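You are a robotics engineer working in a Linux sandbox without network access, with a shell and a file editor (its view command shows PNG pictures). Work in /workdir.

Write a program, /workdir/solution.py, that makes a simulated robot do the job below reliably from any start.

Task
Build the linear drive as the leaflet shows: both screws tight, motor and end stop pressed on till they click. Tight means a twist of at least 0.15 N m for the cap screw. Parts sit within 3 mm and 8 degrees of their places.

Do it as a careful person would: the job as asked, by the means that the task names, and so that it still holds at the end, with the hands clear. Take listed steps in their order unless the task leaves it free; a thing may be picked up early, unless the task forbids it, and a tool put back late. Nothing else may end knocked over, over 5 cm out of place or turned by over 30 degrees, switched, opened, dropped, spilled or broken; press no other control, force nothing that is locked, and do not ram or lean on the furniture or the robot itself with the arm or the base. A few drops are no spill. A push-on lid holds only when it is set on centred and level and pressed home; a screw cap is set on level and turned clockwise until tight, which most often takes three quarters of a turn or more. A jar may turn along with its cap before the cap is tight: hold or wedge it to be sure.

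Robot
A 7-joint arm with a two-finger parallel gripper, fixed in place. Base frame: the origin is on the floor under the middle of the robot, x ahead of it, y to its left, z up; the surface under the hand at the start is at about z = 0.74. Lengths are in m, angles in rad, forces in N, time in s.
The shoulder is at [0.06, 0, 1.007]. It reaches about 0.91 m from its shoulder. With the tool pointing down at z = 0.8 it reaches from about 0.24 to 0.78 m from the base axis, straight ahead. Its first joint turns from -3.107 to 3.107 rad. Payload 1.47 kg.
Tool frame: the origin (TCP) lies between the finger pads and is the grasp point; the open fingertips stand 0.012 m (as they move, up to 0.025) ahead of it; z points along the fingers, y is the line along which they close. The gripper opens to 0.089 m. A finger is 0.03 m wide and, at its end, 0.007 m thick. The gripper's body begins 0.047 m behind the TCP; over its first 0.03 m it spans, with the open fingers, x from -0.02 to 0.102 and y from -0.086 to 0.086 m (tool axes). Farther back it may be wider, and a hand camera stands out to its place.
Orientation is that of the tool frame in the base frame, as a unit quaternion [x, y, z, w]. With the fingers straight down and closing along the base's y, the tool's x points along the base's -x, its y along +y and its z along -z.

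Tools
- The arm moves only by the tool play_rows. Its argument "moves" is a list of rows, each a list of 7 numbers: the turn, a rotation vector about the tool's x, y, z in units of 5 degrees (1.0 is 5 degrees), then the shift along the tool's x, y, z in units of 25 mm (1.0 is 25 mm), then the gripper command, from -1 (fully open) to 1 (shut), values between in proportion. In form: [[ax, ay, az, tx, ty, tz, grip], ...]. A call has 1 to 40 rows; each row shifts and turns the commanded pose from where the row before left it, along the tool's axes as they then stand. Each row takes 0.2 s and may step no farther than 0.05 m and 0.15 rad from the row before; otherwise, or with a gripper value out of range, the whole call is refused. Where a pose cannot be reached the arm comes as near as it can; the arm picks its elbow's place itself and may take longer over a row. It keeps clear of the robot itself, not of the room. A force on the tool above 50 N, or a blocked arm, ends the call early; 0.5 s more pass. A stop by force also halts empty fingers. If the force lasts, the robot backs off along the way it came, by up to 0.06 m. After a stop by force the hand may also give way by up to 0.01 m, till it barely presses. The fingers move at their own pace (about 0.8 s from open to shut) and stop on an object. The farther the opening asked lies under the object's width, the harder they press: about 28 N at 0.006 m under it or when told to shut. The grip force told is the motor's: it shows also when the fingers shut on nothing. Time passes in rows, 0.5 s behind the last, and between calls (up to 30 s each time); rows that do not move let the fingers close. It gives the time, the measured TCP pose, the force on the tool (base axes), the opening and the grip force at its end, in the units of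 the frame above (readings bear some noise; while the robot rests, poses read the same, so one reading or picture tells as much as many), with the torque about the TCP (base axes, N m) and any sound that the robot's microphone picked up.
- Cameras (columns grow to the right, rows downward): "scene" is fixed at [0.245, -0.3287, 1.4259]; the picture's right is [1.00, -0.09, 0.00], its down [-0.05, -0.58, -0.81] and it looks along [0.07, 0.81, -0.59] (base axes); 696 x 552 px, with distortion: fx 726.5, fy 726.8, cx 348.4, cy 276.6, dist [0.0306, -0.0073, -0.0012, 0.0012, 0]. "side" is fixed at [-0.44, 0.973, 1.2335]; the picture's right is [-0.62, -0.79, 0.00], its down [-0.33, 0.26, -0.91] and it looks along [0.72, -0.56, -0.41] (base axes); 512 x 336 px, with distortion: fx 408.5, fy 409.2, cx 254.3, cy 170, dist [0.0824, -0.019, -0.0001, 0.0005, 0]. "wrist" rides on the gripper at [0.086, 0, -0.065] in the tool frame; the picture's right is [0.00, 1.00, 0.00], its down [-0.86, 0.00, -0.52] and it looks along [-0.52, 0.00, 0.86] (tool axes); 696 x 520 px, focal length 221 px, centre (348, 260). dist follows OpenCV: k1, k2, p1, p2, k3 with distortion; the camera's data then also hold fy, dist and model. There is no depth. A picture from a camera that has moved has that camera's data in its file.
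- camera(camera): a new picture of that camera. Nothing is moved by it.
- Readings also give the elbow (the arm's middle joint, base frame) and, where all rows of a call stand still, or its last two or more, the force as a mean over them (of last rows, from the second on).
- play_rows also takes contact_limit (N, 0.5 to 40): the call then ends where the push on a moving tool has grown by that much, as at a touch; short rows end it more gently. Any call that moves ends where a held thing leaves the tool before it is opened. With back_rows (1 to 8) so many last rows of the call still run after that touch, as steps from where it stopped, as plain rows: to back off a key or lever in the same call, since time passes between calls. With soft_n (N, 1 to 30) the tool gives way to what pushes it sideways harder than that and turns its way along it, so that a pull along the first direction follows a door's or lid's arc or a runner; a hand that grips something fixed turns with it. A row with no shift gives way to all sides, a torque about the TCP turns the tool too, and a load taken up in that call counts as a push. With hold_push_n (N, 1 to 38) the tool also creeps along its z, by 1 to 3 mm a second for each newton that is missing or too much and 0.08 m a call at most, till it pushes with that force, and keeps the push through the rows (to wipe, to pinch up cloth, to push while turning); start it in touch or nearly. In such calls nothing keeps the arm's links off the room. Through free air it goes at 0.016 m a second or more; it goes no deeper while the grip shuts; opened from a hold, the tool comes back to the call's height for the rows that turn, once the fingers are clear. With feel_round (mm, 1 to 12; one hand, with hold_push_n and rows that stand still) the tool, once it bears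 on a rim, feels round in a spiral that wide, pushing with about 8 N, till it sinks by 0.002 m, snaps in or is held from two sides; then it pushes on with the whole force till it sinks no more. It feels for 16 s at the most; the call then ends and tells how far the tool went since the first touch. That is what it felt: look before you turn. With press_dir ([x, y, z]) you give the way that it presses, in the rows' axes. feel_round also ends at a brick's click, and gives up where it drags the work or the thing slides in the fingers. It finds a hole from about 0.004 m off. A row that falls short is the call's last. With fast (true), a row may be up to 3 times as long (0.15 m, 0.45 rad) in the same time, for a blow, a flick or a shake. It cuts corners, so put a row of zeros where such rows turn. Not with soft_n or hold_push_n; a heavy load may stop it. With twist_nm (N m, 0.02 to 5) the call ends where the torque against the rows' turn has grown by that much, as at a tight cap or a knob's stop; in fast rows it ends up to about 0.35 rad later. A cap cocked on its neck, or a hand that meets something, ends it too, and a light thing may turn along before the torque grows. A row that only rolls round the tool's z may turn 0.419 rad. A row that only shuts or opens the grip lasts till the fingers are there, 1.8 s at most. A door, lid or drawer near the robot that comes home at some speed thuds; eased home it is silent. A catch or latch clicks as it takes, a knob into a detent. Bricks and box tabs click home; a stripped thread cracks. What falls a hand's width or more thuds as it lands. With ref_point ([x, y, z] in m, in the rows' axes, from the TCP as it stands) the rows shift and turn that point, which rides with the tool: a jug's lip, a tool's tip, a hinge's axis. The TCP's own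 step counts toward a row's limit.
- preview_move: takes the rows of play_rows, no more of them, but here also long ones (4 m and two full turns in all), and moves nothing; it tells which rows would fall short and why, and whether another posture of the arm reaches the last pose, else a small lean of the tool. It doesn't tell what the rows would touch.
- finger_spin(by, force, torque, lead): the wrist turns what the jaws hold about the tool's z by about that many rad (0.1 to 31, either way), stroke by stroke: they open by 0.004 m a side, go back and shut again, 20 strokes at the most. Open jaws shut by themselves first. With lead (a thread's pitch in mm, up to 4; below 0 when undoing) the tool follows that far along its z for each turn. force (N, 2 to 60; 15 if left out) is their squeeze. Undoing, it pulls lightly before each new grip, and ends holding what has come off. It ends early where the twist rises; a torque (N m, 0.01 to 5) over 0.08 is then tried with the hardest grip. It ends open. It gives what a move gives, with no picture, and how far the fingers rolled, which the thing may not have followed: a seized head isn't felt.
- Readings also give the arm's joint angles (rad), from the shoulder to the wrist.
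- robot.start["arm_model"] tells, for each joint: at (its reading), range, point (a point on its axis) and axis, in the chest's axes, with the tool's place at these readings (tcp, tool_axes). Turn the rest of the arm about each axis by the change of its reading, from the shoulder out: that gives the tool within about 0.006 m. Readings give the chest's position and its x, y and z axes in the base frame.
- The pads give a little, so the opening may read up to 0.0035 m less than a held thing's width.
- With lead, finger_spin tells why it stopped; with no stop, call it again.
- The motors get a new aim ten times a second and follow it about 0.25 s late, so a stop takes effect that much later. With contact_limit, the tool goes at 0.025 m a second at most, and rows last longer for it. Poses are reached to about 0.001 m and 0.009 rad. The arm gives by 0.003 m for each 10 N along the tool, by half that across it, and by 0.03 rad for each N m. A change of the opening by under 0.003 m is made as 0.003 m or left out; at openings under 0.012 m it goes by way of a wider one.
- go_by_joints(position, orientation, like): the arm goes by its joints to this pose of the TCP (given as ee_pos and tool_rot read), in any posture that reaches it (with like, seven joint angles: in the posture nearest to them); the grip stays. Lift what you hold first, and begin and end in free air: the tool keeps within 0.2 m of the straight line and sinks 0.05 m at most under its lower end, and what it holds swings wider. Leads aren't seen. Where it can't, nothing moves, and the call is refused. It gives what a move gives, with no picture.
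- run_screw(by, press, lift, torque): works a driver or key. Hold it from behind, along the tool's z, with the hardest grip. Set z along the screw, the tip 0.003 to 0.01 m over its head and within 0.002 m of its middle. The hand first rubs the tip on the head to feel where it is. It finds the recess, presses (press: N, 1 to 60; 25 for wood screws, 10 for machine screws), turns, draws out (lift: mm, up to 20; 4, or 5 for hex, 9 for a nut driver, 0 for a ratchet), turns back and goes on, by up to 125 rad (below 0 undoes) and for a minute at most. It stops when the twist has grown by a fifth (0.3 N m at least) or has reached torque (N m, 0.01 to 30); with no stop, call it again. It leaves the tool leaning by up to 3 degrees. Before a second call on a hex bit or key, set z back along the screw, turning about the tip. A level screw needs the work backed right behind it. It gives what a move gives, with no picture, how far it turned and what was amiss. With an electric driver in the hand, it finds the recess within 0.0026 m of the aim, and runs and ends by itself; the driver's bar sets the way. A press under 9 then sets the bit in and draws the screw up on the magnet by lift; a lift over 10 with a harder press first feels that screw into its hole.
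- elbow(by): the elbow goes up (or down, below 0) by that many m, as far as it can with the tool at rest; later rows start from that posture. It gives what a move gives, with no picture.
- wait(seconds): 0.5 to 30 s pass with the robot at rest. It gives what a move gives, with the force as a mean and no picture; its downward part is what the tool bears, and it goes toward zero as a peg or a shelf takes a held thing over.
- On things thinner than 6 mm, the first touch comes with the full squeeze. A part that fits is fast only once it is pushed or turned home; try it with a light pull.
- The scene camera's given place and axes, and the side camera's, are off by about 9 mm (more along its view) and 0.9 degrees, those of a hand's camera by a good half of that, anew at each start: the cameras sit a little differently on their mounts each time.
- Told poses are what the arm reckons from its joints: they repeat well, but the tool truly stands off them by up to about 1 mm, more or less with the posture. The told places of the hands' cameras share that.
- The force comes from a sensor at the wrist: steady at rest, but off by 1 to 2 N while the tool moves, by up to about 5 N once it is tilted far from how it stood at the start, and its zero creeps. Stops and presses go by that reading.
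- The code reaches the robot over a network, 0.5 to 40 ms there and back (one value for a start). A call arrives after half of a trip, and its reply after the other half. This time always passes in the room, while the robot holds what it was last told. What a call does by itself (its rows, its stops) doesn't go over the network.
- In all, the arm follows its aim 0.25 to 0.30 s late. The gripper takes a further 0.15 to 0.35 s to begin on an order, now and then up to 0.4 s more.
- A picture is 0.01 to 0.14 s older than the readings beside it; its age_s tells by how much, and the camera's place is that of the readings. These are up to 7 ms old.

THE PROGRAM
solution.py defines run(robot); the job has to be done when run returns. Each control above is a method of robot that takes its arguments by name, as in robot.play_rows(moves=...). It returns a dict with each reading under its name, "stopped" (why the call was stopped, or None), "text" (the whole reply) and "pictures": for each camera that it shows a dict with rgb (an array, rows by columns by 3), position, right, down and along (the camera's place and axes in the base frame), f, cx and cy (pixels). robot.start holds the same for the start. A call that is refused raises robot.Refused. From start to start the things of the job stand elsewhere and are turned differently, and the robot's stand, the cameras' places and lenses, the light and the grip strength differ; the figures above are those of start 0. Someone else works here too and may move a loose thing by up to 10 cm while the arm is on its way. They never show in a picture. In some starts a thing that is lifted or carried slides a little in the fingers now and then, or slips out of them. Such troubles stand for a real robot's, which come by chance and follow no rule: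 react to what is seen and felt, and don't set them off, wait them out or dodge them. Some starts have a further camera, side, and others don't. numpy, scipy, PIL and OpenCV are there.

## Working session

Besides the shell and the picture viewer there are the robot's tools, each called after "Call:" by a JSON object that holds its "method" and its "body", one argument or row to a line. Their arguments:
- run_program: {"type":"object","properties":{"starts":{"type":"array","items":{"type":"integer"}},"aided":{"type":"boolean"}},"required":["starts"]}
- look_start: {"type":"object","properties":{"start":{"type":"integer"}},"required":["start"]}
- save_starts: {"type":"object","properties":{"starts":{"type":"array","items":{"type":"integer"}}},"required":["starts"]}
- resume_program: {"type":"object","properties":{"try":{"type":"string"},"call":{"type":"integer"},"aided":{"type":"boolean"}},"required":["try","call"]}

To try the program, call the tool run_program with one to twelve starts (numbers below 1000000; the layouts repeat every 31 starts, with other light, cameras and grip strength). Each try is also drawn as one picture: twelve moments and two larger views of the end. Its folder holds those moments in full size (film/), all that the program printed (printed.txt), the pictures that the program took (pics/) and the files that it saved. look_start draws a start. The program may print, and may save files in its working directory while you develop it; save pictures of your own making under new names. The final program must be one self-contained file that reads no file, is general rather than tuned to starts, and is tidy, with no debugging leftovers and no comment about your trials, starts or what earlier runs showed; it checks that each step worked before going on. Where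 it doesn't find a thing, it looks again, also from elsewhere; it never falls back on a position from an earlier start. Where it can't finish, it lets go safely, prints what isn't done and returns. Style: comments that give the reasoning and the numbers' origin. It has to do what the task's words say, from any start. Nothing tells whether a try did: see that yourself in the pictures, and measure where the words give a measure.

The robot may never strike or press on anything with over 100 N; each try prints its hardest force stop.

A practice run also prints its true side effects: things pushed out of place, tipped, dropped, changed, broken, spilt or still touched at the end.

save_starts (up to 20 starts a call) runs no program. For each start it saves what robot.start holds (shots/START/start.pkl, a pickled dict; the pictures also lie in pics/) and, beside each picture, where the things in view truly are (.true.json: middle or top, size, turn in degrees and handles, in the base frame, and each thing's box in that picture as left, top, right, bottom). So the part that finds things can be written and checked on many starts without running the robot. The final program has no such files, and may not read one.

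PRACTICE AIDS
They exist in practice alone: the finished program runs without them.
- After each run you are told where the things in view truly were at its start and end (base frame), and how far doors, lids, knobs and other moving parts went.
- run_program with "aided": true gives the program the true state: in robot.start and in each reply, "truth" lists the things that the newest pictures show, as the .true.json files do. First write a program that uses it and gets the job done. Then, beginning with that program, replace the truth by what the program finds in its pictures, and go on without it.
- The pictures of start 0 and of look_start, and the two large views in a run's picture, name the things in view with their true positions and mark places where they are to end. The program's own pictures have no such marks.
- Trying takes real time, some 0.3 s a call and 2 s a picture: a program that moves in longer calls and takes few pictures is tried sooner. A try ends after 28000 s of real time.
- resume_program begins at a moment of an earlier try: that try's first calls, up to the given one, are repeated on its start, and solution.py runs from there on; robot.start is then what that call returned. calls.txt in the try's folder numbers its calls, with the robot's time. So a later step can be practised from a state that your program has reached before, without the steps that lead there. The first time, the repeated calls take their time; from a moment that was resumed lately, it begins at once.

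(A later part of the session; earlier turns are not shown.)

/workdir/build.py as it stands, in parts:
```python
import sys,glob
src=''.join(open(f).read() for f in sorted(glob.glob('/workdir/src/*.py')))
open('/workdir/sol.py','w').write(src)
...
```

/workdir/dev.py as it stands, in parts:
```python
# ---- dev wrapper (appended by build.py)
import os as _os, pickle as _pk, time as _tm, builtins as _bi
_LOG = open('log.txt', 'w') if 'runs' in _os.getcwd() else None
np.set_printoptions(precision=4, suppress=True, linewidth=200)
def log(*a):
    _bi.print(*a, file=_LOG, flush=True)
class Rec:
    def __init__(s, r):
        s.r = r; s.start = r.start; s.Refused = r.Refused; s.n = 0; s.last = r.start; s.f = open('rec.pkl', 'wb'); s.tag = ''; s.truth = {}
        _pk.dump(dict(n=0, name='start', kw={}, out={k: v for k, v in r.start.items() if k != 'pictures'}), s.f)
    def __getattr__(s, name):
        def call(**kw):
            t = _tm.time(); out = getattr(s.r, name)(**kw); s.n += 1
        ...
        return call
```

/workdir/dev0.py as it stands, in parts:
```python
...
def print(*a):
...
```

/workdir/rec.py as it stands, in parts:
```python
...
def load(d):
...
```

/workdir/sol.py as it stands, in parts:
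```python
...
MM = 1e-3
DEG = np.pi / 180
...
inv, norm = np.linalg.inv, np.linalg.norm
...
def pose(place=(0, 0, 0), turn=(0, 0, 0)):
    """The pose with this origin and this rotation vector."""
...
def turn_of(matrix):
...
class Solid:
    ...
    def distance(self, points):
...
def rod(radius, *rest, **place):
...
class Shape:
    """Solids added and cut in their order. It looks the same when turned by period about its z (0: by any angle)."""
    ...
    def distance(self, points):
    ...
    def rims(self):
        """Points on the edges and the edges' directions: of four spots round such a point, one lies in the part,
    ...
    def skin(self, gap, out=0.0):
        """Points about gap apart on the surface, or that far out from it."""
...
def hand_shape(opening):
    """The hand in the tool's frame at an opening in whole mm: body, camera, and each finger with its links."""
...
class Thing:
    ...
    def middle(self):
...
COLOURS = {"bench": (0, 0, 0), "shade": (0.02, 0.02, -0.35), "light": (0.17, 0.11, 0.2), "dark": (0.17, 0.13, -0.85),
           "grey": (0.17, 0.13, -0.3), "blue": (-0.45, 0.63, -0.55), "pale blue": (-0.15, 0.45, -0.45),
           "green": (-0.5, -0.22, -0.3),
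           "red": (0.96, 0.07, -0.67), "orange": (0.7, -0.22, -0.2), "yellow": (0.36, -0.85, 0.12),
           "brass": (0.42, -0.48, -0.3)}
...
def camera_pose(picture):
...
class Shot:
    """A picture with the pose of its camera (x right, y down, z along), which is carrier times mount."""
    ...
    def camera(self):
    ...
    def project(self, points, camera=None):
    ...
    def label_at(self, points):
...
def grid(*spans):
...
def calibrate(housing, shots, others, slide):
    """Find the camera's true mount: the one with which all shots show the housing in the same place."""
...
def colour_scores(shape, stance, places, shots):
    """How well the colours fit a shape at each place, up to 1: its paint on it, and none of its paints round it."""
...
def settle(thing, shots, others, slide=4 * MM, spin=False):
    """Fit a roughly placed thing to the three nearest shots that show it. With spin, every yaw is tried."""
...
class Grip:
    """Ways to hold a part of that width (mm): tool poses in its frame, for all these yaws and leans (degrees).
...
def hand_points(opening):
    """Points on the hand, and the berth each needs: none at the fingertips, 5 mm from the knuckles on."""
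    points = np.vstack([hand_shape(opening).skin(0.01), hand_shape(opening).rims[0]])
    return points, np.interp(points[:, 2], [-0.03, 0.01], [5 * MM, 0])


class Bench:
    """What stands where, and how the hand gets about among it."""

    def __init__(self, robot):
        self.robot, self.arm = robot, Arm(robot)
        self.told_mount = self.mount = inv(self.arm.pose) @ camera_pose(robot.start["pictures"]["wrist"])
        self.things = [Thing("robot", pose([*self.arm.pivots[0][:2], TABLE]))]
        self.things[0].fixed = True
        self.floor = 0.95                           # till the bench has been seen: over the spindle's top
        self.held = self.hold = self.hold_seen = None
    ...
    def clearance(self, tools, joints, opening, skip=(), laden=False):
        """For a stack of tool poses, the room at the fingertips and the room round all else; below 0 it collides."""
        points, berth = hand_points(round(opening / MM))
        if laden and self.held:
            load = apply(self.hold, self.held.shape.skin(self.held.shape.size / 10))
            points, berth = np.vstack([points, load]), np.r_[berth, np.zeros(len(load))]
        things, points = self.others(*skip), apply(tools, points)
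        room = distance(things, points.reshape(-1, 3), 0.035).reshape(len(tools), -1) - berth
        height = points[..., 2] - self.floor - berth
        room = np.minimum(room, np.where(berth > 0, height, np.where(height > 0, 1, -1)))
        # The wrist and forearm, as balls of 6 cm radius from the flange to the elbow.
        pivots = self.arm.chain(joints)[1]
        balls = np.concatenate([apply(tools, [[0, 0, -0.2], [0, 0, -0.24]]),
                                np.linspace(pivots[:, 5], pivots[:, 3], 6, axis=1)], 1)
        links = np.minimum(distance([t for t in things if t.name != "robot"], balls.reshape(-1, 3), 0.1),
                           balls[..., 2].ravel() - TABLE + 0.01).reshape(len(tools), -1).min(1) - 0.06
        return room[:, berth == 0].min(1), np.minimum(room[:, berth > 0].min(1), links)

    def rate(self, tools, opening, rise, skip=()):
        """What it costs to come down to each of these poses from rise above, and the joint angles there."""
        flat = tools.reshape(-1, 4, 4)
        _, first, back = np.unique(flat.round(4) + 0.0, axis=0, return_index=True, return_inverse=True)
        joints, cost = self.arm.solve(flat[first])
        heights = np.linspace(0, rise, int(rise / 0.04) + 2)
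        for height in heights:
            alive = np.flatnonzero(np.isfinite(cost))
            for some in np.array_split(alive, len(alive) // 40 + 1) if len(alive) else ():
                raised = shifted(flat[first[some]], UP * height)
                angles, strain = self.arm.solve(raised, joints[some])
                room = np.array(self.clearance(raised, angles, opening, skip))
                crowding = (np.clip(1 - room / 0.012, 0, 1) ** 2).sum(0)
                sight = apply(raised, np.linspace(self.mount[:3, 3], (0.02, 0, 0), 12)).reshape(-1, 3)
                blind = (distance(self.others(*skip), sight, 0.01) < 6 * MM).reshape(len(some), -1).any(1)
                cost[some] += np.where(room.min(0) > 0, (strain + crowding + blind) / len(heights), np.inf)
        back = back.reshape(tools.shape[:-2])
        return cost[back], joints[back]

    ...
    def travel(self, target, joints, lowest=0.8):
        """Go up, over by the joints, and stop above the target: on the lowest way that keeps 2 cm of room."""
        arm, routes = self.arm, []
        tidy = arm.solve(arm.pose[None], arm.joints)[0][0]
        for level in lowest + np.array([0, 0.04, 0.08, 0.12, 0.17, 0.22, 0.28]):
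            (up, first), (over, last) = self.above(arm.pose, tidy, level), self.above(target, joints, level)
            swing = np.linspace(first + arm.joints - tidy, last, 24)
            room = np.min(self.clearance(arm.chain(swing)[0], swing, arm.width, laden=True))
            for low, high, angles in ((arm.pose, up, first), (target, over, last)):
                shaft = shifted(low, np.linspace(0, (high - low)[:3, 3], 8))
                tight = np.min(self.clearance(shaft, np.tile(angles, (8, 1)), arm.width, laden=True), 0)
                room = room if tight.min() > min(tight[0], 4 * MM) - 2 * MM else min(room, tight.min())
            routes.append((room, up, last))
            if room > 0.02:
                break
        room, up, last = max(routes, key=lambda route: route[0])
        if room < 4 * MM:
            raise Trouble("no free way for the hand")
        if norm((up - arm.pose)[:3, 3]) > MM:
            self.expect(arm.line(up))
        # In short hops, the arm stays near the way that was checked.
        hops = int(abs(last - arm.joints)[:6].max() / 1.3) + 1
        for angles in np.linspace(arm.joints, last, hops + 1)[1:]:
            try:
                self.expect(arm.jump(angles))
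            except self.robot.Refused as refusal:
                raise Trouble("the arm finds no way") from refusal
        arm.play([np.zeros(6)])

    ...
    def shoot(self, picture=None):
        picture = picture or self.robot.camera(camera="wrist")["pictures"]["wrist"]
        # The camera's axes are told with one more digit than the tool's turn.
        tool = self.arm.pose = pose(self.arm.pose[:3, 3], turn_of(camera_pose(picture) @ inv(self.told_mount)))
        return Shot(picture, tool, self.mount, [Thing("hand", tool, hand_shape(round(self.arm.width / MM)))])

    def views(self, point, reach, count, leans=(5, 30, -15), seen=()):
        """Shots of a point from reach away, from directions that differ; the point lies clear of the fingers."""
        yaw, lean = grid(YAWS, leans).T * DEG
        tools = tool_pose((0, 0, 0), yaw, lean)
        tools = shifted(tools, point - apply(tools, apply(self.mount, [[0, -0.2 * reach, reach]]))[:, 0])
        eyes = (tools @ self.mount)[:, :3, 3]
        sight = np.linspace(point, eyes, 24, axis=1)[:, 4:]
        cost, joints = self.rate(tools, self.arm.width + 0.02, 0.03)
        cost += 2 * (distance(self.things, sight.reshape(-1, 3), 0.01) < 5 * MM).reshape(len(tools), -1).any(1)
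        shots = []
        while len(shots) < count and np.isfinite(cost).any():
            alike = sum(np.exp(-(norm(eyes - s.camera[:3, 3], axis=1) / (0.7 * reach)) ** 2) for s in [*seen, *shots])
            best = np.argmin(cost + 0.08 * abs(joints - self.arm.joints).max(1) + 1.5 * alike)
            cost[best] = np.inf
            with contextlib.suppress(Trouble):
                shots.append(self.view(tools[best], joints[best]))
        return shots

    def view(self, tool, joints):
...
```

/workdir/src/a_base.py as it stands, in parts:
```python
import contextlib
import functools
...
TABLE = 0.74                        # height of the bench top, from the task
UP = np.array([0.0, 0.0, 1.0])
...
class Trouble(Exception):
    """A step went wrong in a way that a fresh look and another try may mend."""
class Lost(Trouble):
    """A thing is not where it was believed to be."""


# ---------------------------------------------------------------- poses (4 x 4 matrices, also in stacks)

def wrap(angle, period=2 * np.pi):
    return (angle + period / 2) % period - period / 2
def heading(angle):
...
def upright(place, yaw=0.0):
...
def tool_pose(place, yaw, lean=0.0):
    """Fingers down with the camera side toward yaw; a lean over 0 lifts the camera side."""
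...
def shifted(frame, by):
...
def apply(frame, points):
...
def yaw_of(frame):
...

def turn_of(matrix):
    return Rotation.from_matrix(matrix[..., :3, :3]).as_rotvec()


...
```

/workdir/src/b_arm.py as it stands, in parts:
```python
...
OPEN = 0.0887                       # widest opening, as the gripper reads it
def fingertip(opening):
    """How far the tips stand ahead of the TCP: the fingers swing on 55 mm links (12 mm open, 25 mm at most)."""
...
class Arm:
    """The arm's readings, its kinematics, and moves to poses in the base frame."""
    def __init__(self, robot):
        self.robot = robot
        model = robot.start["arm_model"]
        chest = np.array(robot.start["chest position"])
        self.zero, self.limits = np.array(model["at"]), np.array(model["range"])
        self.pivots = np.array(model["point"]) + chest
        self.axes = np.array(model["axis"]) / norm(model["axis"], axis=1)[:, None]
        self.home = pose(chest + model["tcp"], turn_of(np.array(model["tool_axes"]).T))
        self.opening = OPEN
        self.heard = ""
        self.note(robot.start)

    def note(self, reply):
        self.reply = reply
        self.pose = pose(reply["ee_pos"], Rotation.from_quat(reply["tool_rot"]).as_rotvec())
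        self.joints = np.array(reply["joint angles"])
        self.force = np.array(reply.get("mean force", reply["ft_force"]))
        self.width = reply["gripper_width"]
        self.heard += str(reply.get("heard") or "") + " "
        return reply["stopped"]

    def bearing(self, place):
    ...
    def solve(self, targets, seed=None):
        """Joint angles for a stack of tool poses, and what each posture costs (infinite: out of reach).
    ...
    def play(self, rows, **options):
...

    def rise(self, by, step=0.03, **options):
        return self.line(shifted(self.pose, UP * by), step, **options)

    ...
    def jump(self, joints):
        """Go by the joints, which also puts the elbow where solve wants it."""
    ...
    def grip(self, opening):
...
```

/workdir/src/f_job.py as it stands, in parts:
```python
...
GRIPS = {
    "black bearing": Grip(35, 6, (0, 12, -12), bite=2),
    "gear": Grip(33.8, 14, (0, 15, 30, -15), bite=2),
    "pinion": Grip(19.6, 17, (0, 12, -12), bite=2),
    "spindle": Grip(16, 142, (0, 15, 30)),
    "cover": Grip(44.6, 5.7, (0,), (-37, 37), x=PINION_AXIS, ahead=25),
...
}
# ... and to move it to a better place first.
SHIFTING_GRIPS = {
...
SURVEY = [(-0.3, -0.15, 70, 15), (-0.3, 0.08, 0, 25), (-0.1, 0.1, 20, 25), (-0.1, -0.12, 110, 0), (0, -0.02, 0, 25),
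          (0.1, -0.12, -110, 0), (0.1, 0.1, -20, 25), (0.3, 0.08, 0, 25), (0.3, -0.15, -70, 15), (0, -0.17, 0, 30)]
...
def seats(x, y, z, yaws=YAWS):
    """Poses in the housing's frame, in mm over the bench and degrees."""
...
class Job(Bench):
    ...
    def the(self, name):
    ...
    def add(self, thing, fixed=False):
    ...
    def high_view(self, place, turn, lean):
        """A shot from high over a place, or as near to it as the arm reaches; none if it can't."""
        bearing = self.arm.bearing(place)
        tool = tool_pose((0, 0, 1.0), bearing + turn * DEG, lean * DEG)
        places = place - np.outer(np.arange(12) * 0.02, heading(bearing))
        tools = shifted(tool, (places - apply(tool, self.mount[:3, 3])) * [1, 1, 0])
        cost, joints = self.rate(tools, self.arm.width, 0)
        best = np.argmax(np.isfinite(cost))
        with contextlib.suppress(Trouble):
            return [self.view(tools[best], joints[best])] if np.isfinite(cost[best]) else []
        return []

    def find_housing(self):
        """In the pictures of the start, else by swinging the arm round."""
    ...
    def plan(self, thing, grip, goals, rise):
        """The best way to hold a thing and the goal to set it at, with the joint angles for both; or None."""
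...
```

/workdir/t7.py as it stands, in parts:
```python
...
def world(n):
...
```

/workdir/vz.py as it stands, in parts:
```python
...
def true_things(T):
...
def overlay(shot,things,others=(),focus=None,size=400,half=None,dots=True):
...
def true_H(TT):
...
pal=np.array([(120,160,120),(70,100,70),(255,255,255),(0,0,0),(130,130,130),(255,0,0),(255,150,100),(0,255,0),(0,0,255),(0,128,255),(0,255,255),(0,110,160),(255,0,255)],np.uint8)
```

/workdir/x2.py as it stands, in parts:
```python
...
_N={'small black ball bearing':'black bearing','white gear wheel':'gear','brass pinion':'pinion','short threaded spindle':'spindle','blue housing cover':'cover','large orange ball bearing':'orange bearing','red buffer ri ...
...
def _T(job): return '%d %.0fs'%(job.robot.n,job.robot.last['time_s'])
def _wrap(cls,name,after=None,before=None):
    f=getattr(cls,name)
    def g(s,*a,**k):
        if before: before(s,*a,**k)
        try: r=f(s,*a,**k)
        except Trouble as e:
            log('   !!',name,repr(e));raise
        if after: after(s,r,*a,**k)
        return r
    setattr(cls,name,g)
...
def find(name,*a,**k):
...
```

```bash
cd /workdir && cat >> vz.py <<'E'
import json,glob
def run_start(d):
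    L=rec.load(d);s=dict(L[0]['out']);s['pictures']={}
    for f in glob.glob(f'/workdir/runs/{d}/pics/000_*.json'):
        p=json.load(open(f));p['rgb']=cv2.imread(f[:-4]+'png')[...,::-1].copy();s['pictures'][f.split('_')[-1][:-5]]=p
    return s,L
def run_shots(d,a=0,b=10**6,mount=None):
    """shots of a run between calls a and b, with truth"""
    s,L=run_start(d);T=pose(s['ee_pos'],Rotation.from_quat(s['tool_rot']).as_rotvec());told=inv(T)@camera_pose(s['pictures']['wrist']);out=[]
    if mount is None:
        mount=told
        for l in open(f'/workdir/runs/{d}/log.txt'):
            if 'mount [' in l:
                v=np.array(l.split('mount')[1].replace('[',' ').replace(']',' ').split(),float);mount=told@pose(v[:3]*MM,v[3:]*DEG)
    for l in L:
        if l['name']=='camera' and a<=l['n']<=b:
            p=rec.pic(l);c=pose(l['last']['ee_pos'],turn_of(camera_pose(p)@inv(told)))
            sh=Shot(p,c,mount,[Thing('hand',c,hand_shape(round(l['last']['gripper_width']*1000)))]);sh.n=l['n'];sh.truth=l['out'].get('truth') or [];out.append(sh)
    return out
def all_truth(shots): return true_things(list({(t['name'],tuple(t['centre'])):t for s in shots for t in s.truth}.values()))
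def labelled(shot,t,size=200,half=45):
    c=shot.project(t.middle);k=size/(2*half);A=np.array([[k,0,size/2-k*c[0]],[0,k,size/2-k*c[1]]])
    return np.vstack([overlay(shot,[t],size=size,half=half,dots=False),cv2.warpAffine(pal[shot.labels],A,(size,size),flags=cv2.INTER_NEAREST)])
E
cat > t9.py <<'E'
from vz import *
rows=[]
for d,nm,k in (('023_start10','half nut',(.45,.122)),('023_start12','end stop',(.367,.193)),('023_start15','motor',(.582,.272))):
    S=run_shots(d,0,34);TT=all_truth(S);H=Thing('housing',true_H(TT));calibrate(H,S,[],.016)
    t=min(TT,key=lambda t:norm(t.middle[:2]-k))
    B=sorted([s for s in S if (s.label_at(t.middle)<len(COLOURS))],key=lambda s:norm(s.camera[:3,3]-t.middle))[:7]
    print(d,t.name,[round(norm(s.camera[:3,3]-t.middle),2) for s in B],[round(colour_scores(t.shape,t.pose,t.pose[None,:3,3],[s])[0],2) for s in B],colour_scores(t.shape,t.pose,t.pose[None,:3,3],S),settle(Thing(t.name,t.pose),S,[o for o in TT if o is not t]))
    rows.append(np.hstack([labelled(s,t,half=35) for s in B]+[np.zeros((400,200,3),np.uint8)]*(7-len(B))))
cv2.imwrite('v/a.png',np.vstack(rows))
E
python t9.py
```

```text
023_start10 half nut [np.float64(0.33), np.float64(0.45), np.float64(0.47), np.float64(0.47), np.float64(0.48), np.float64(0.5)] [np.float64(0.77), np.float64(0.6), np.float64(0.27), np.float64(0.25), np.float64(0.2), np.float64(0.26)] [0.467] 0.6897384645335355
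023_start12 end stop [np.float64(0.33), np.float64(0.44), np.float64(0.46), np.float64(0.47), np.float64(0.47), np.float64(0.49), np.float64(0.66)] [np.float64(0.35), np.float64(0.36), np.float64(0.04), np.float64(0.04), np.float64(0.11), np.float64(0.29), np.float64(0.18)] [0.231] 0.5809859154929577
023_start15 motor [np.float64(0.32), np.float64(0.35), np.float64(0.37), np.float64(0.41), np.float64(0.42), np.float64(0.46), np.float64(0.49)] [np.float64(0.05), np.float64(0.3), np.float64(0.44), np.float64(0.52), np.float64(0.39), np.float64(0.33), np.float64(0.27)] [0.363] 0.6701941357048247
```

View /workdir/v/a.png

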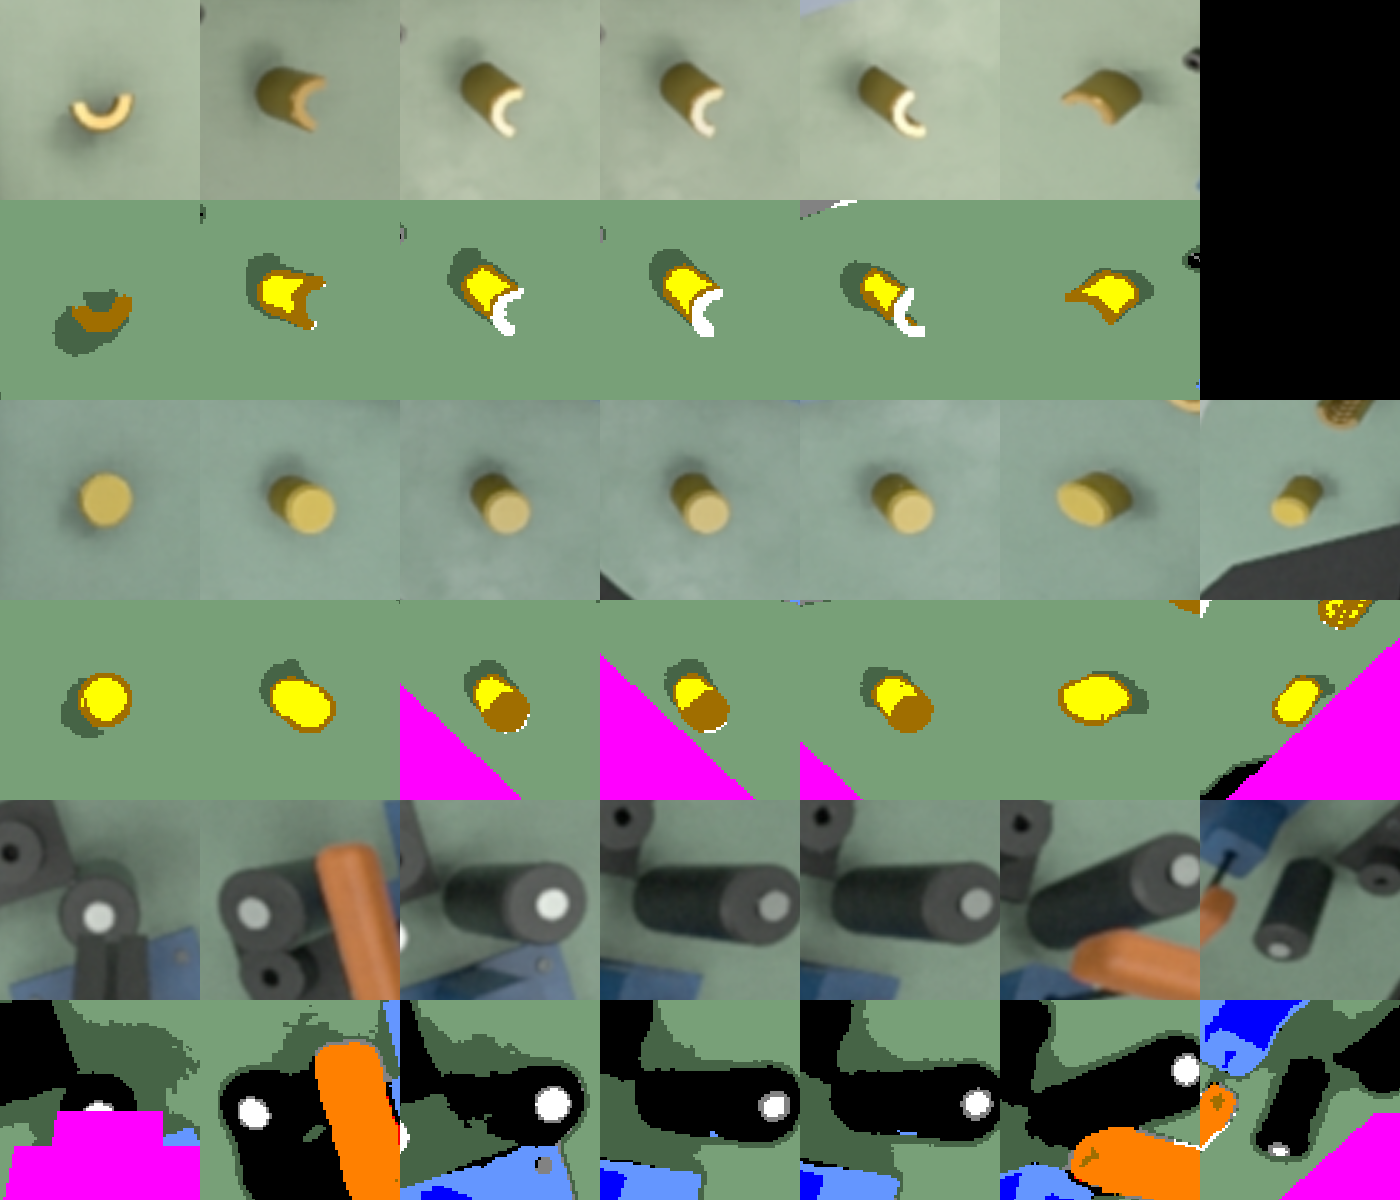

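```bash
cd /workdir
cp -r src src_v1
python - <<'E'
def sub(f,a,b):
    s=open('/workdir/src/'+f).read();assert a in s,a;open('/workdir/src/'+f,'w').write(s.replace(a,b))
sub('a_base.py','''    """A thing is not where it was believed to be."""
''','''    """A thing is not where it was believed to be."""


class Dropped(Lost):
    """The held thing has left the fingers."""
''')
sub('a_base.py','''def turn_of(matrix):''','''def tilt_of(frame):
    return np.arccos(np.clip(frame[..., 2, 2], -1, 1))


def turn_of(matrix):''')
sub('b_arm.py','''        self.opening = OPEN
        self.heard = ""
''','''        self.opening, self.laden = OPEN, False
        self.heard = ""
''')
sub('b_arm.py','''        return reply["stopped"]
''','''        if self.laden and (self.width < 3 * MM or "left the tool" in (reply["stopped"] or "")):
            self.laden = False
            raise Dropped("a part has slipped out of the fingers")
        return reply["stopped"]
''')
E
cat > src/e_bench.py <<'E'


# ---------------------------------------------------------------- ways to hold a part

YAWS = np.arange(0, 360, 15)
PAD = 15.5                          # half the width of a finger pad, mm
SLACK = 10 * MM                     # how much wider than a part the fingers stand while they come and go
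# Tool poses in a part's frame that hold it across that width, and how much each is disliked.
Grips = collections.namedtuple("Grips", "width tools dislike")


def grips(width, height, leans, yaws=YAWS, x=0.0, ahead=None, bite=4.0, dislike=0.0):
    """Grips on an upright part (mm, degrees), for all these yaws and leans; the first lean is the best liked.

    The pads' lowest corner stands height over the part's foot, and ahead mm from the upright line through x; unless
    told, so far that this line enters the pads bite mm higher up.
    """
    yaw, lean = grid(yaws, leans).T * DEG
    side = np.where(lean > 0, -1, 1)
    ahead = np.minimum(PAD, bite / np.tan(abs(lean) + 1e-6)) if ahead is None else ahead
    turned = tool_pose((0, 0, 0), yaw, lean)
    corner = turned[:, :3, 0] * PAD * side[:, None] + turned[:, :3, 2] * fingertip(width * MM) / MM
    tools = shifted(turned, ([x, 0, height] + (side * ahead)[:, None] * heading(yaw) - corner) * MM)
    return Grips(width * MM, tools, dislike + 0.6 * abs(lean - lean[0]))


class Pinch:
    """Where a part can be held, however it lies: across that width, on a line at x from height low to high (mm).

    The pads stay between the heights of window, which keeps them off wider parts of it.
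    """

    def __init__(self, width, low, high, window=(-np.inf, np.inf), yaws=YAWS, x=0.0):
        self.width, self.window, self.yaws = width * MM, np.array(window) * MM, yaws
        self.line = np.linspace((x, 0, low), (x, 0, high), int(high - low) + 1) * MM

    def grips(self, now, goal, steepest=60 * DEG):
        """For each way to turn the hand that suits both poses of the part, the grip with the longest contact."""
        tip, half = fingertip(self.width), (self.width + SLACK) / 2 + 7 * MM
        corners = grid([-PAD * MM, PAD * MM], [-half, half], [tip - 0.03, tip])
        spots = grid(np.arange(-24, 25) * MM, [0], tip + np.arange(-24, 9) * MM)     # of the line's middle
        tools, dislikes = [], []
        for turned in tool_pose((0, 0, 0), *grid(self.yaws, np.arange(-180, 180, 15)).T * DEG):
            tilts = np.pi - tilt_of(np.array([now, goal]) @ turned)
            if tilts[0] > 60 * DEG or tilts[1] > steepest or abs((now @ turned)[2, 1]) > 0.45:
                continue
            tries = shifted(turned, self.line.mean(0) - spots @ turned[:3, :3].T)
            line, pads = apply(inv(tries), self.line), apply(tries, corners)
            contact = ((abs(line[..., 0]) < (PAD - 2) * MM) & (abs(line[..., 2] - tip + 0.017) < 0.016)).sum(1)
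            free = (pads[..., 2].min(1) > self.window[0]) & (pads[..., 2].max(1) < self.window[1])
            for where in (now, goal):
                free &= apply(where, pads)[..., 2].min(1) > TABLE + MM
            worth = np.where(free, contact - 100 * norm(spots - [0, 0, tip - 0.012], axis=1), -np.inf)
            best = np.argmax(worth)
            if free[best] and contact[best] >= 4:
                tools.append(tries[best])
                dislikes.append(0.3 * (tilts ** 2).sum() + abs((now @ turned)[2, 1]) + 4 / contact[best])
        return Grips(self.width, np.reshape(tools, (-1, 4, 4)), np.array(dislikes))


# ---------------------------------------------------------------- getting about, looking and gripping

@functools.cache
def hand_points(opening):
    """Points on the hand, and the berth each needs: none at the fingertips, 5 mm from the knuckles on."""
    points = np.vstack([hand_shape(opening).skin(0.01), hand_shape(opening).rims[0]])
    return points, np.interp(points[:, 2], [-0.03, 0.01], [5 * MM, 0])


class Bench:
    """What stands where, and how the hand gets about among it."""

    def __init__(self, robot):
        self.robot, self.arm = robot, Arm(robot)
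        self.told_mount = self.mount = inv(self.arm.pose) @ camera_pose(robot.start["pictures"]["wrist"])
        self.things = [Thing("robot", pose([*self.arm.pivots[0][:2], TABLE]))]
        self.things[0].fixed = True
        self.floor = 0.95                           # till the bench has been seen: over the spindle's top
        self.held = self.hold = self.hold_seen = None

    def others(self, *these):
        return [thing for thing in self.things if thing not in these]

    @staticmethod
    def expect(stopped):
        if stopped:
            raise Trouble("the hand met something")

    # -- room for the hand

    def outline(self, opening=None):
        """Points on the hand and the berth each needs: empty at that opening, or as it is now, with what it holds."""
        points, berth = hand_points(round((opening or self.arm.width) / MM))
        if self.held and not opening:
            load = apply(self.hold, self.held.shape.skin(self.held.shape.size / 12))
            points, berth = np.vstack([points, load]), np.r_[berth, np.zeros(len(load))]
        return points, berth

    def clearance(self, tools, joints, opening=None, skip=()):
        """For a stack of tool poses, the room at the fingertips and the room round all else; below 0 it collides."""
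        points, berth = self.outline(opening)
        things, points = self.others(*skip), apply(tools, points)
        room = distance(things, points.reshape(-1, 3), 0.025).reshape(len(tools), -1) - berth
        height = points[..., 2] - self.floor - berth
        room = np.minimum(room, np.where((berth > 0) | (opening is None), height, np.where(height > 0, 1, -1)))
        # The wrist and forearm, as balls of 6 cm radius from the flange to the elbow.
        pivots = self.arm.chain(joints)[1]
        balls = np.concatenate([apply(tools, [[0, 0, -0.2], [0, 0, -0.24]]),
                                np.linspace(pivots[:, 5], pivots[:, 3], 6, axis=1)], 1)
        links = np.minimum(distance([t for t in things if t.name != "robot"], balls.reshape(-1, 3), 0.1),
                           balls[..., 2].ravel() - TABLE + 0.01).reshape(len(tools), -1).min(1) - 0.06
        return room[:, berth == 0].min(1), np.minimum(room[:, berth > 0].min(1), links)

    def rate(self, tools, opening, rise, skip=()):
        """What it costs to come down to each of these poses from rise above, and the joint angles there."""
        flat = tools.reshape(-1, 4, 4)
        _, first, back = np.unique(flat.round(4) + 0.0, axis=0, return_index=True, return_inverse=True)
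        joints, cost = self.arm.solve(flat[first])
        heights = np.linspace(0, rise, int(rise / 0.03) + 2)
        for height in heights:
            alive = np.flatnonzero(np.isfinite(cost))
            for some in np.array_split(alive, len(alive) // 40 + 1) if len(alive) else ():
                raised = shifted(flat[first[some]], UP * height)
                angles, strain = self.arm.solve(raised, joints[some])
                room = np.array(self.clearance(raised, angles, opening, skip))
                crowding = (np.clip(1 - room / 0.012, 0, 1) ** 2).sum(0)
                sight = apply(raised, np.linspace(self.mount[:3, 3], (0.025, 0, 0), 12)).reshape(-1, 3)
                blind = (distance(self.others(*skip), sight, 0.01) < 6 * MM).reshape(len(some), -1).any(1)
                cost[some] += np.where(room.min(0) > 0, (strain + crowding + blind) / len(heights), np.inf)
        back = back.reshape(tools.shape[:-2])
        return cost[back], joints[back]

    def lowest(self, tools):
        """How high the lowest point of the hand and its load is."""
        return apply(tools, self.outline()[0])[..., 2].min(-1)

    def routes(self, target):
        """Ways to a pose as chains of poses, the best first: up, across to a spot by the target, up, and over it.

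        A load is kept low for as much of the way as can be, so that it comes to no harm if it slips.
        """
        arm, found = self.arm, []
        now, then = self.lowest(arm.pose), self.lowest(target)
        inward = -heading(arm.bearing(target[:3, 3]))
        asides = [np.zeros(3), 0.05 * inward, 0.12 * inward]
        if self.held:
            asides += [*0.08 * heading(YAWS[::2] * DEG), *0.14 * heading(YAWS[::2] * DEG)]
        for level in self.floor + np.array([0.025, 0.045, 0.07, 0.095, 0.125, 0.16, 0.21, 0.26]):
            for drawn in (0, 0.08):
                up = shifted(arm.pose, UP * max(level - now, 0) - drawn * heading(arm.bearing(arm.pose[:3, 3])))
                over = shifted(target, UP * max(level - then, 0))
                for aside in asides:
                    via = shifted(target if aside.any() else over, aside + UP * (level - then) * aside.any())
                    chain = np.array([arm.pose, up, via, shifted(over, aside), over, target])
                    heights = chain[:, 2, 3] + np.repeat([now - arm.pose[2, 3], then - target[2, 3]], [2, 4])
                    risk = (heights[1:] + heights[:-1]) / 2 - TABLE + 0.03 if self.held else 1
                    found.append(((norm(np.diff(chain[:, :3, 3], axis=0), axis=1) * risk).sum() * (1 + 5 * drawn), chain))
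        return [chain for _, chain in sorted(found, key=lambda pair: pair[0])]

    def hops(self, chain, joints):
        """Joint angles that take the hand across from the second pose of a chain to its third, and the room left."""
        arm = self.arm
        ends, cost = arm.solve(chain[1:], np.array([arm.joints] + [joints] * 4))
        if not np.isfinite(cost[1:]).all() or norm(arm.chain(ends[:1])[0][0] - chain[1]) > 2 * MM:
            return None, -1
        # The joints give the hand's turn on the way; its place follows an arc round the shoulder.
        count = int(abs((ends[1] - ends[0]) * [2, 1, 1, 1, 1, 1, 0.7]).max() / 0.8) + 1
        seeds = np.linspace(ends[0], ends[1], count + 1)
        tools, places = arm.chain(seeds)[0], chain[1:3, :3, 3]
        bearing, reach, low = np.linspace(*np.c_[np.unwrap(arm.bearing(places)), norm(
            (places - arm.pivots[0])[:, :2], axis=1), self.lowest(chain[1:3])], count + 1).T
        tools[:, :2, 3] = (arm.pivots[0] + reach[:, None] * heading(bearing))[:, :2]
        stops, cost = arm.solve(shifted(tools, np.outer(low - self.lowest(tools), UP)), seeds)
        stops = np.where(np.isfinite(cost)[:, None] & (abs(stops - seeds).max(1, keepdims=True) < 0.7), stops, seeds)
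        stops[[0, -1]] = ends[:2]
        swing = np.linspace(stops[:-1], stops[1:], 9, axis=1).reshape(-1, 7)
        room = np.min(self.clearance(arm.chain(swing)[0], swing))
        # The straight legs may be as tight as the places where the way begins and ends.
        for start, end, angles in ((chain[0], chain[1], ends[0]), (chain[5], chain[4], ends[4]),
                                   (chain[4], chain[3], ends[3]), (chain[3], chain[2], ends[2])):
            if room > 4 * MM and norm(end - start) > MM:
                leg = shifted(start, np.linspace(0, (end - start)[:3, 3], 10))
                tight = np.min(self.clearance(leg, np.tile(angles, (10, 1))), 0)
                room = room if tight.min() > min(tight[0], 6 * MM) - 2 * MM else min(room, tight.min())
        return stops[1:], room

    def travel(self, target, joints):
        """Go to a pose and a posture like these joint angles, on the first route that leaves 12 mm of room."""
        arm, best = self.arm, (4 * MM, None, None)
        for chain in self.routes(target):
            stops, room = self.hops(chain, joints)
            best = max(best, (room, chain, stops), key=lambda route: route[0])
            if room > 0.012:
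                break
        _, chain, stops = best
        if chain is None:
            raise Trouble("there is no free way for the hand")
        self.expect(arm.reach(chain[1]))
        for angles in stops:
            try:
                self.expect(arm.jump(angles))
            except self.robot.Refused as refusal:
                raise Trouble("the arm finds no way") from refusal
        arm.play([np.zeros(6)])
        for stop in chain[3:]:
            self.expect(arm.reach(stop))

    # -- looking

    def shoot(self, picture=None):
        picture = picture or self.robot.camera(camera="wrist")["pictures"]["wrist"]
        # The camera's axes are told with one more digit than the tool's turn.
        tool = self.arm.pose = pose(self.arm.pose[:3, 3], turn_of(camera_pose(picture) @ inv(self.told_mount)))
        return Shot(picture, tool, self.mount, [Thing("hand", tool, hand_shape(round(self.arm.width / MM)))])

    def views(self, point, reach, count, leans=(5, 30, -15), seen=(), skip=()):
        """Shots of a point from reach away, from directions that differ; the point lies clear of the fingers."""
        yaw, lean = grid(YAWS, leans).T * DEG
        tools = tool_pose((0, 0, 0), yaw, lean)
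        tools = shifted(tools, point - apply(tools, apply(self.mount, [[0, -0.2 * reach, reach]]))[:, 0])
        eyes = (tools @ self.mount)[:, :3, 3]
        sight = np.linspace(point, eyes, 24, axis=1)[:, 4:].reshape(-1, 3)
        cost, joints = self.rate(tools, self.arm.width + 0.02, 0.02)
        cost += 2 * (distance(self.others(*skip), sight, 0.01) < 5 * MM).reshape(len(tools), -1).any(1)
        shots = []
        while len(shots) < count and np.isfinite(cost).any():
            alike = sum(np.exp(-(norm(eyes - s.camera[:3, 3], axis=1) / (0.7 * reach)) ** 2) for s in [*seen, *shots])
            best = np.argmin(cost + 0.08 * abs(joints - self.arm.joints).max(1) + 1.5 * alike)
            cost[best] = np.inf
            with contextlib.suppress(Trouble):
                self.travel(tools[best], joints[best])
                shots.append(self.shoot())
        return shots
E
python - <<'E'
def sub(f,a,b):
    s=open('/workdir/src/'+f).read();assert a in s,a;open('/workdir/src/'+f,'w').write(s.replace(a,b))
sub('a_base.py','import contextlib','import collections\nimport contextlib')
sub('b_arm.py','''    def rise(self''','''    def reach(self, target):
        """The same through free air, unless the tool is there already."""
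        return self.line(target) if norm((target - self.pose)[:3, 3]) > 2 * MM else None

    def rise(self''')
E
cat > x4.py <<'E'
# drop experiment (aided): pick each part by truth, drop it near/over the housing, take views
def _truth_things(r):
    out=[]
    for t in r.all.values():
        n=_N.get(t['name'])
        if not n: continue
        p=upright([*t['centre'][:2],t['foot_top_z'][0]],np.radians(t['yaw']))
        if n=='half nut': p=p@pose([-.0075,0,0])
        th=Thing(n,p);th.t=t;out.append(th)
    return out
def _run0(r):
    j=Job(r);arm=j.arm;rng=np.random.default_rng(int(_os.getcwd().split('start')[1]))
    housing=j.housing=j.guide=j.find_housing();arm.grip(0)
    shots=j.high_view(housing.middle,0,25);settle(housing,shots,[],.03,spin=True)
    for x,y,turn,lean in SURVEY: shots+=j.high_view(apply(housing.pose,(x,y,0)),turn,lean)
    j.mount=calibrate(housing,shots,[],.016);j.add(housing,True);H=housing.pose;j.add(Thing('nest',H),True)
    facing=[upright((0,0,0),yaw_of(H)+turn*DEG) for turn in range(-30,31,6)]
    j.add(find('leaflet',shots,j.things,apply(H,(0,.3,0)),.3,facing)[1],True)
    for nm,p in (('spindle stand',(.16,.06,0)),('key stand',(.255,-.035,0))): j.add(Thing(nm,H@pose(p)),True)
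    loose=[j.add(t) for t in _truth_things(r) if t.name!='housing'];j.floor=TABLE
    close=j.views(apply(H,(0,0,.046)),.15,6,(5,35,-25));j.mount=calibrate(housing,close+shots,j.others(housing),3*MM)
    log(_T(j),'surveyed; mount',(inv(j.told_mount)@j.mount)[:3,3]*1e3,turn_of(inv(j.told_mount)@j.mount)/DEG)
    F=open('drops.pkl','wb')
    for k in rng.permutation(len(loose)):
        t=loose[k];g=GRIPS.get(t.name) or GRIPS['far half nut']
        try:
            cost,joints=j.rate(t.pose@g.tools,g.width+SLACK,.06,[t])
            if not np.isfinite(cost).any(): continue
            i=np.argmin(cost+g.dislike);tool=t.pose@g.tools[i];arm.grip(g.width+SLACK)
            j.travel(shifted(tool,UP*.05),joints[i]);arm.line(tool,5*MM,contact_limit=4);arm.grip(0)
            if abs(arm.width-g.width)>.005: arm.grip(g.width+SLACK);arm.rise(.06);log('missed',t.name,arm.width);continue
            j.things.remove(t);j.held,j.hold=t,inv(arm.pose)@t.pose;arm.rise(.055 if t.name in('key','spindle') else .03,.01)
            for _ in range(30):
                over=rng.random()<.5
                xy=rng.uniform([-.09,-.07],[.07,.07]) if over else rng.uniform([-.3,-.15],[.3,.12])
                z=rng.choice([.07,.07,.2]) if over else rng.choice([.03,.05,.07,.12])
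                tools=upright(apply(H,(*xy,z)),YAWS*DEG)@inv(j.hold);cost,joints=j.rate(tools,g.width+SLACK,.01);i=np.argmin(cost+.1*abs(joints-arm.joints).max(1))
                if np.isfinite(cost[i]) and min(j.clearance(tools[i][None],joints[i][None]))[0]>.008: break
            j.travel(tools[i],joints[i]);start=apply(arm.pose@j.hold,t.shape.middle)
            arm.opening=g.width+.012
            v=rng.normal(size=2)*.5*(rng.random()<.6);vt=arm.pose[:3,:3].T@np.r_[v,0]
            arm.play([np.r_[0,0,0,vt]]*3+[np.zeros(6)]*3);j.held=None;r.wait(seconds=3)
            arm.rise(max(1.0-arm.pose[2,3],.01));arm.grip(0);n0=r.n
            far=j.views(np.r_[start[:2],TABLE+.02],.3,2,(25,5))
            c=[x for x in r.seen if _N.get(x['name'])==t.name and not any(o.name==t.name and norm(o.middle-x['centre'])<.012 for o in j.things)]
            if not c: log('DROP',t.name,'gone');continue
            c=min(c,key=lambda x:norm(x['centre']-start));c0=np.array(c['centre'])
            log('DROP',t.name,'h %.2f'%z,'over' if over else 'bench','v %.2f'%(norm(v)*.125),'moved %.3f'%norm((c0-start)[:2]),'z',c0[2],'tilt',c['tilt'],(inv(H)@np.r_[c0,1])[:2])
            j.things.append(Thing('blob',pose(c0),Shape(rod(t.shape.size*500 if c['tilt']>20 else t.shape.size*400,-30,25,'dark'))))
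            if c0[2]>.7: j.views(c0,.19,3,skip=j.things[-1:])
            _pk.dump((t.name,n0,r.n,start,c,j.mount,[(o.name,o.pose,o.fixed) for o in j.things if o.name!='blob']),F);F.flush()
        except Trouble as e:
            log('trouble',t.name,e)
            if j.held: arm.grip(g.width+SLACK);j.held=None
            arm.rise(.05)
E
python - <<'E'
import re
s=open('/workdir/src/f_job.py').read()
a=s.index('# ... and to move it');b=s.index('LOOSE = ')
s=s[:a]+s[b:]
s=s.replace('Grip(','grips(').replace('''            return [self.view(tools[best], joints[best])] if np.isfinite(cost[best]) else []
''','''            if np.isfinite(cost[best]):
                self.travel(tools[best], joints[best])
                return [self.shoot()]
''').replace('self.rate(tools, self.arm.width, 0)','self.rate(tools, self.arm.width + MM, 0)')
open('/workdir/src/f_job.py','w').write(s)
s=open('/workdir/x2.py').read()
s=s.replace("    f=getattr(cls,name)\n","    f=getattr(cls,name,None)\n    if f is None: return\n")
open('/workdir/x2.py','w').write(s)
E
python build.py dev.py x2.py x4.py && cat > t8.py <<'E'
from t7 import *
j=world(0);arm=j.arm
t=j.the('ring');g=GRIPS['ring'];goals=j.housing.pose@seats(-20,0,68)
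sp=j.the('spindle');sp.pose=j.housing.pose@seats(-20,0,12)[0]
way,goal,tj,pj=j.plan(t,g,goals,.132)
def test(target,joints):
    t0=time.time();R=j.routes(target);t1=time.time()
    for k,chain in enumerate(R):
        stops,room=j.hops(chain,joints)
        if room>.012: break
    print(k,len(R),'%.1f %.1fs'%(t1-t0,time.time()-t1),room,len(stops));print(np.c_[apply(inv(j.housing.pose),chain[:,:3,3]),j.lowest(chain)])
    arm.pose=target;arm.joints=arm.solve(target[None],joints)[0][0]
arm.width=.056
test(shifted(t.pose@g.tools[way],UP*.03),tj)
j.things.remove(t);j.held=t;j.hold=inv(g.tools[way]);arm.width=.046
test(shifted(goals[goal]@g.tools[way],UP*.132),pj)
E
python t8.py
```

```text
0 48 0.0 0.0s 0.02 2
[[ 0.013 -0.208  0.276  0.994]
 [ 0.013 -0.208  0.276  0.994]
 [ 0.12  -0.202  0.059  0.773]
 [ 0.12  -0.202  0.059  0.773]
 [ 0.12  -0.202  0.059  0.773]
 [ 0.12  -0.202  0.059  0.773]]
20 432 0.1 0.6s 0.015684930026859046 1
[[ 0.12  -0.202  0.059  0.77 ]
 [ 0.12  -0.202  0.099  0.81 ]
 [ 0.043 -0.053  0.099  0.81 ]
 [ 0.043 -0.053  0.229  0.94 ]
 [-0.014  0.004  0.229  0.94 ]
 [-0.014  0.004  0.229  0.94 ]]
```

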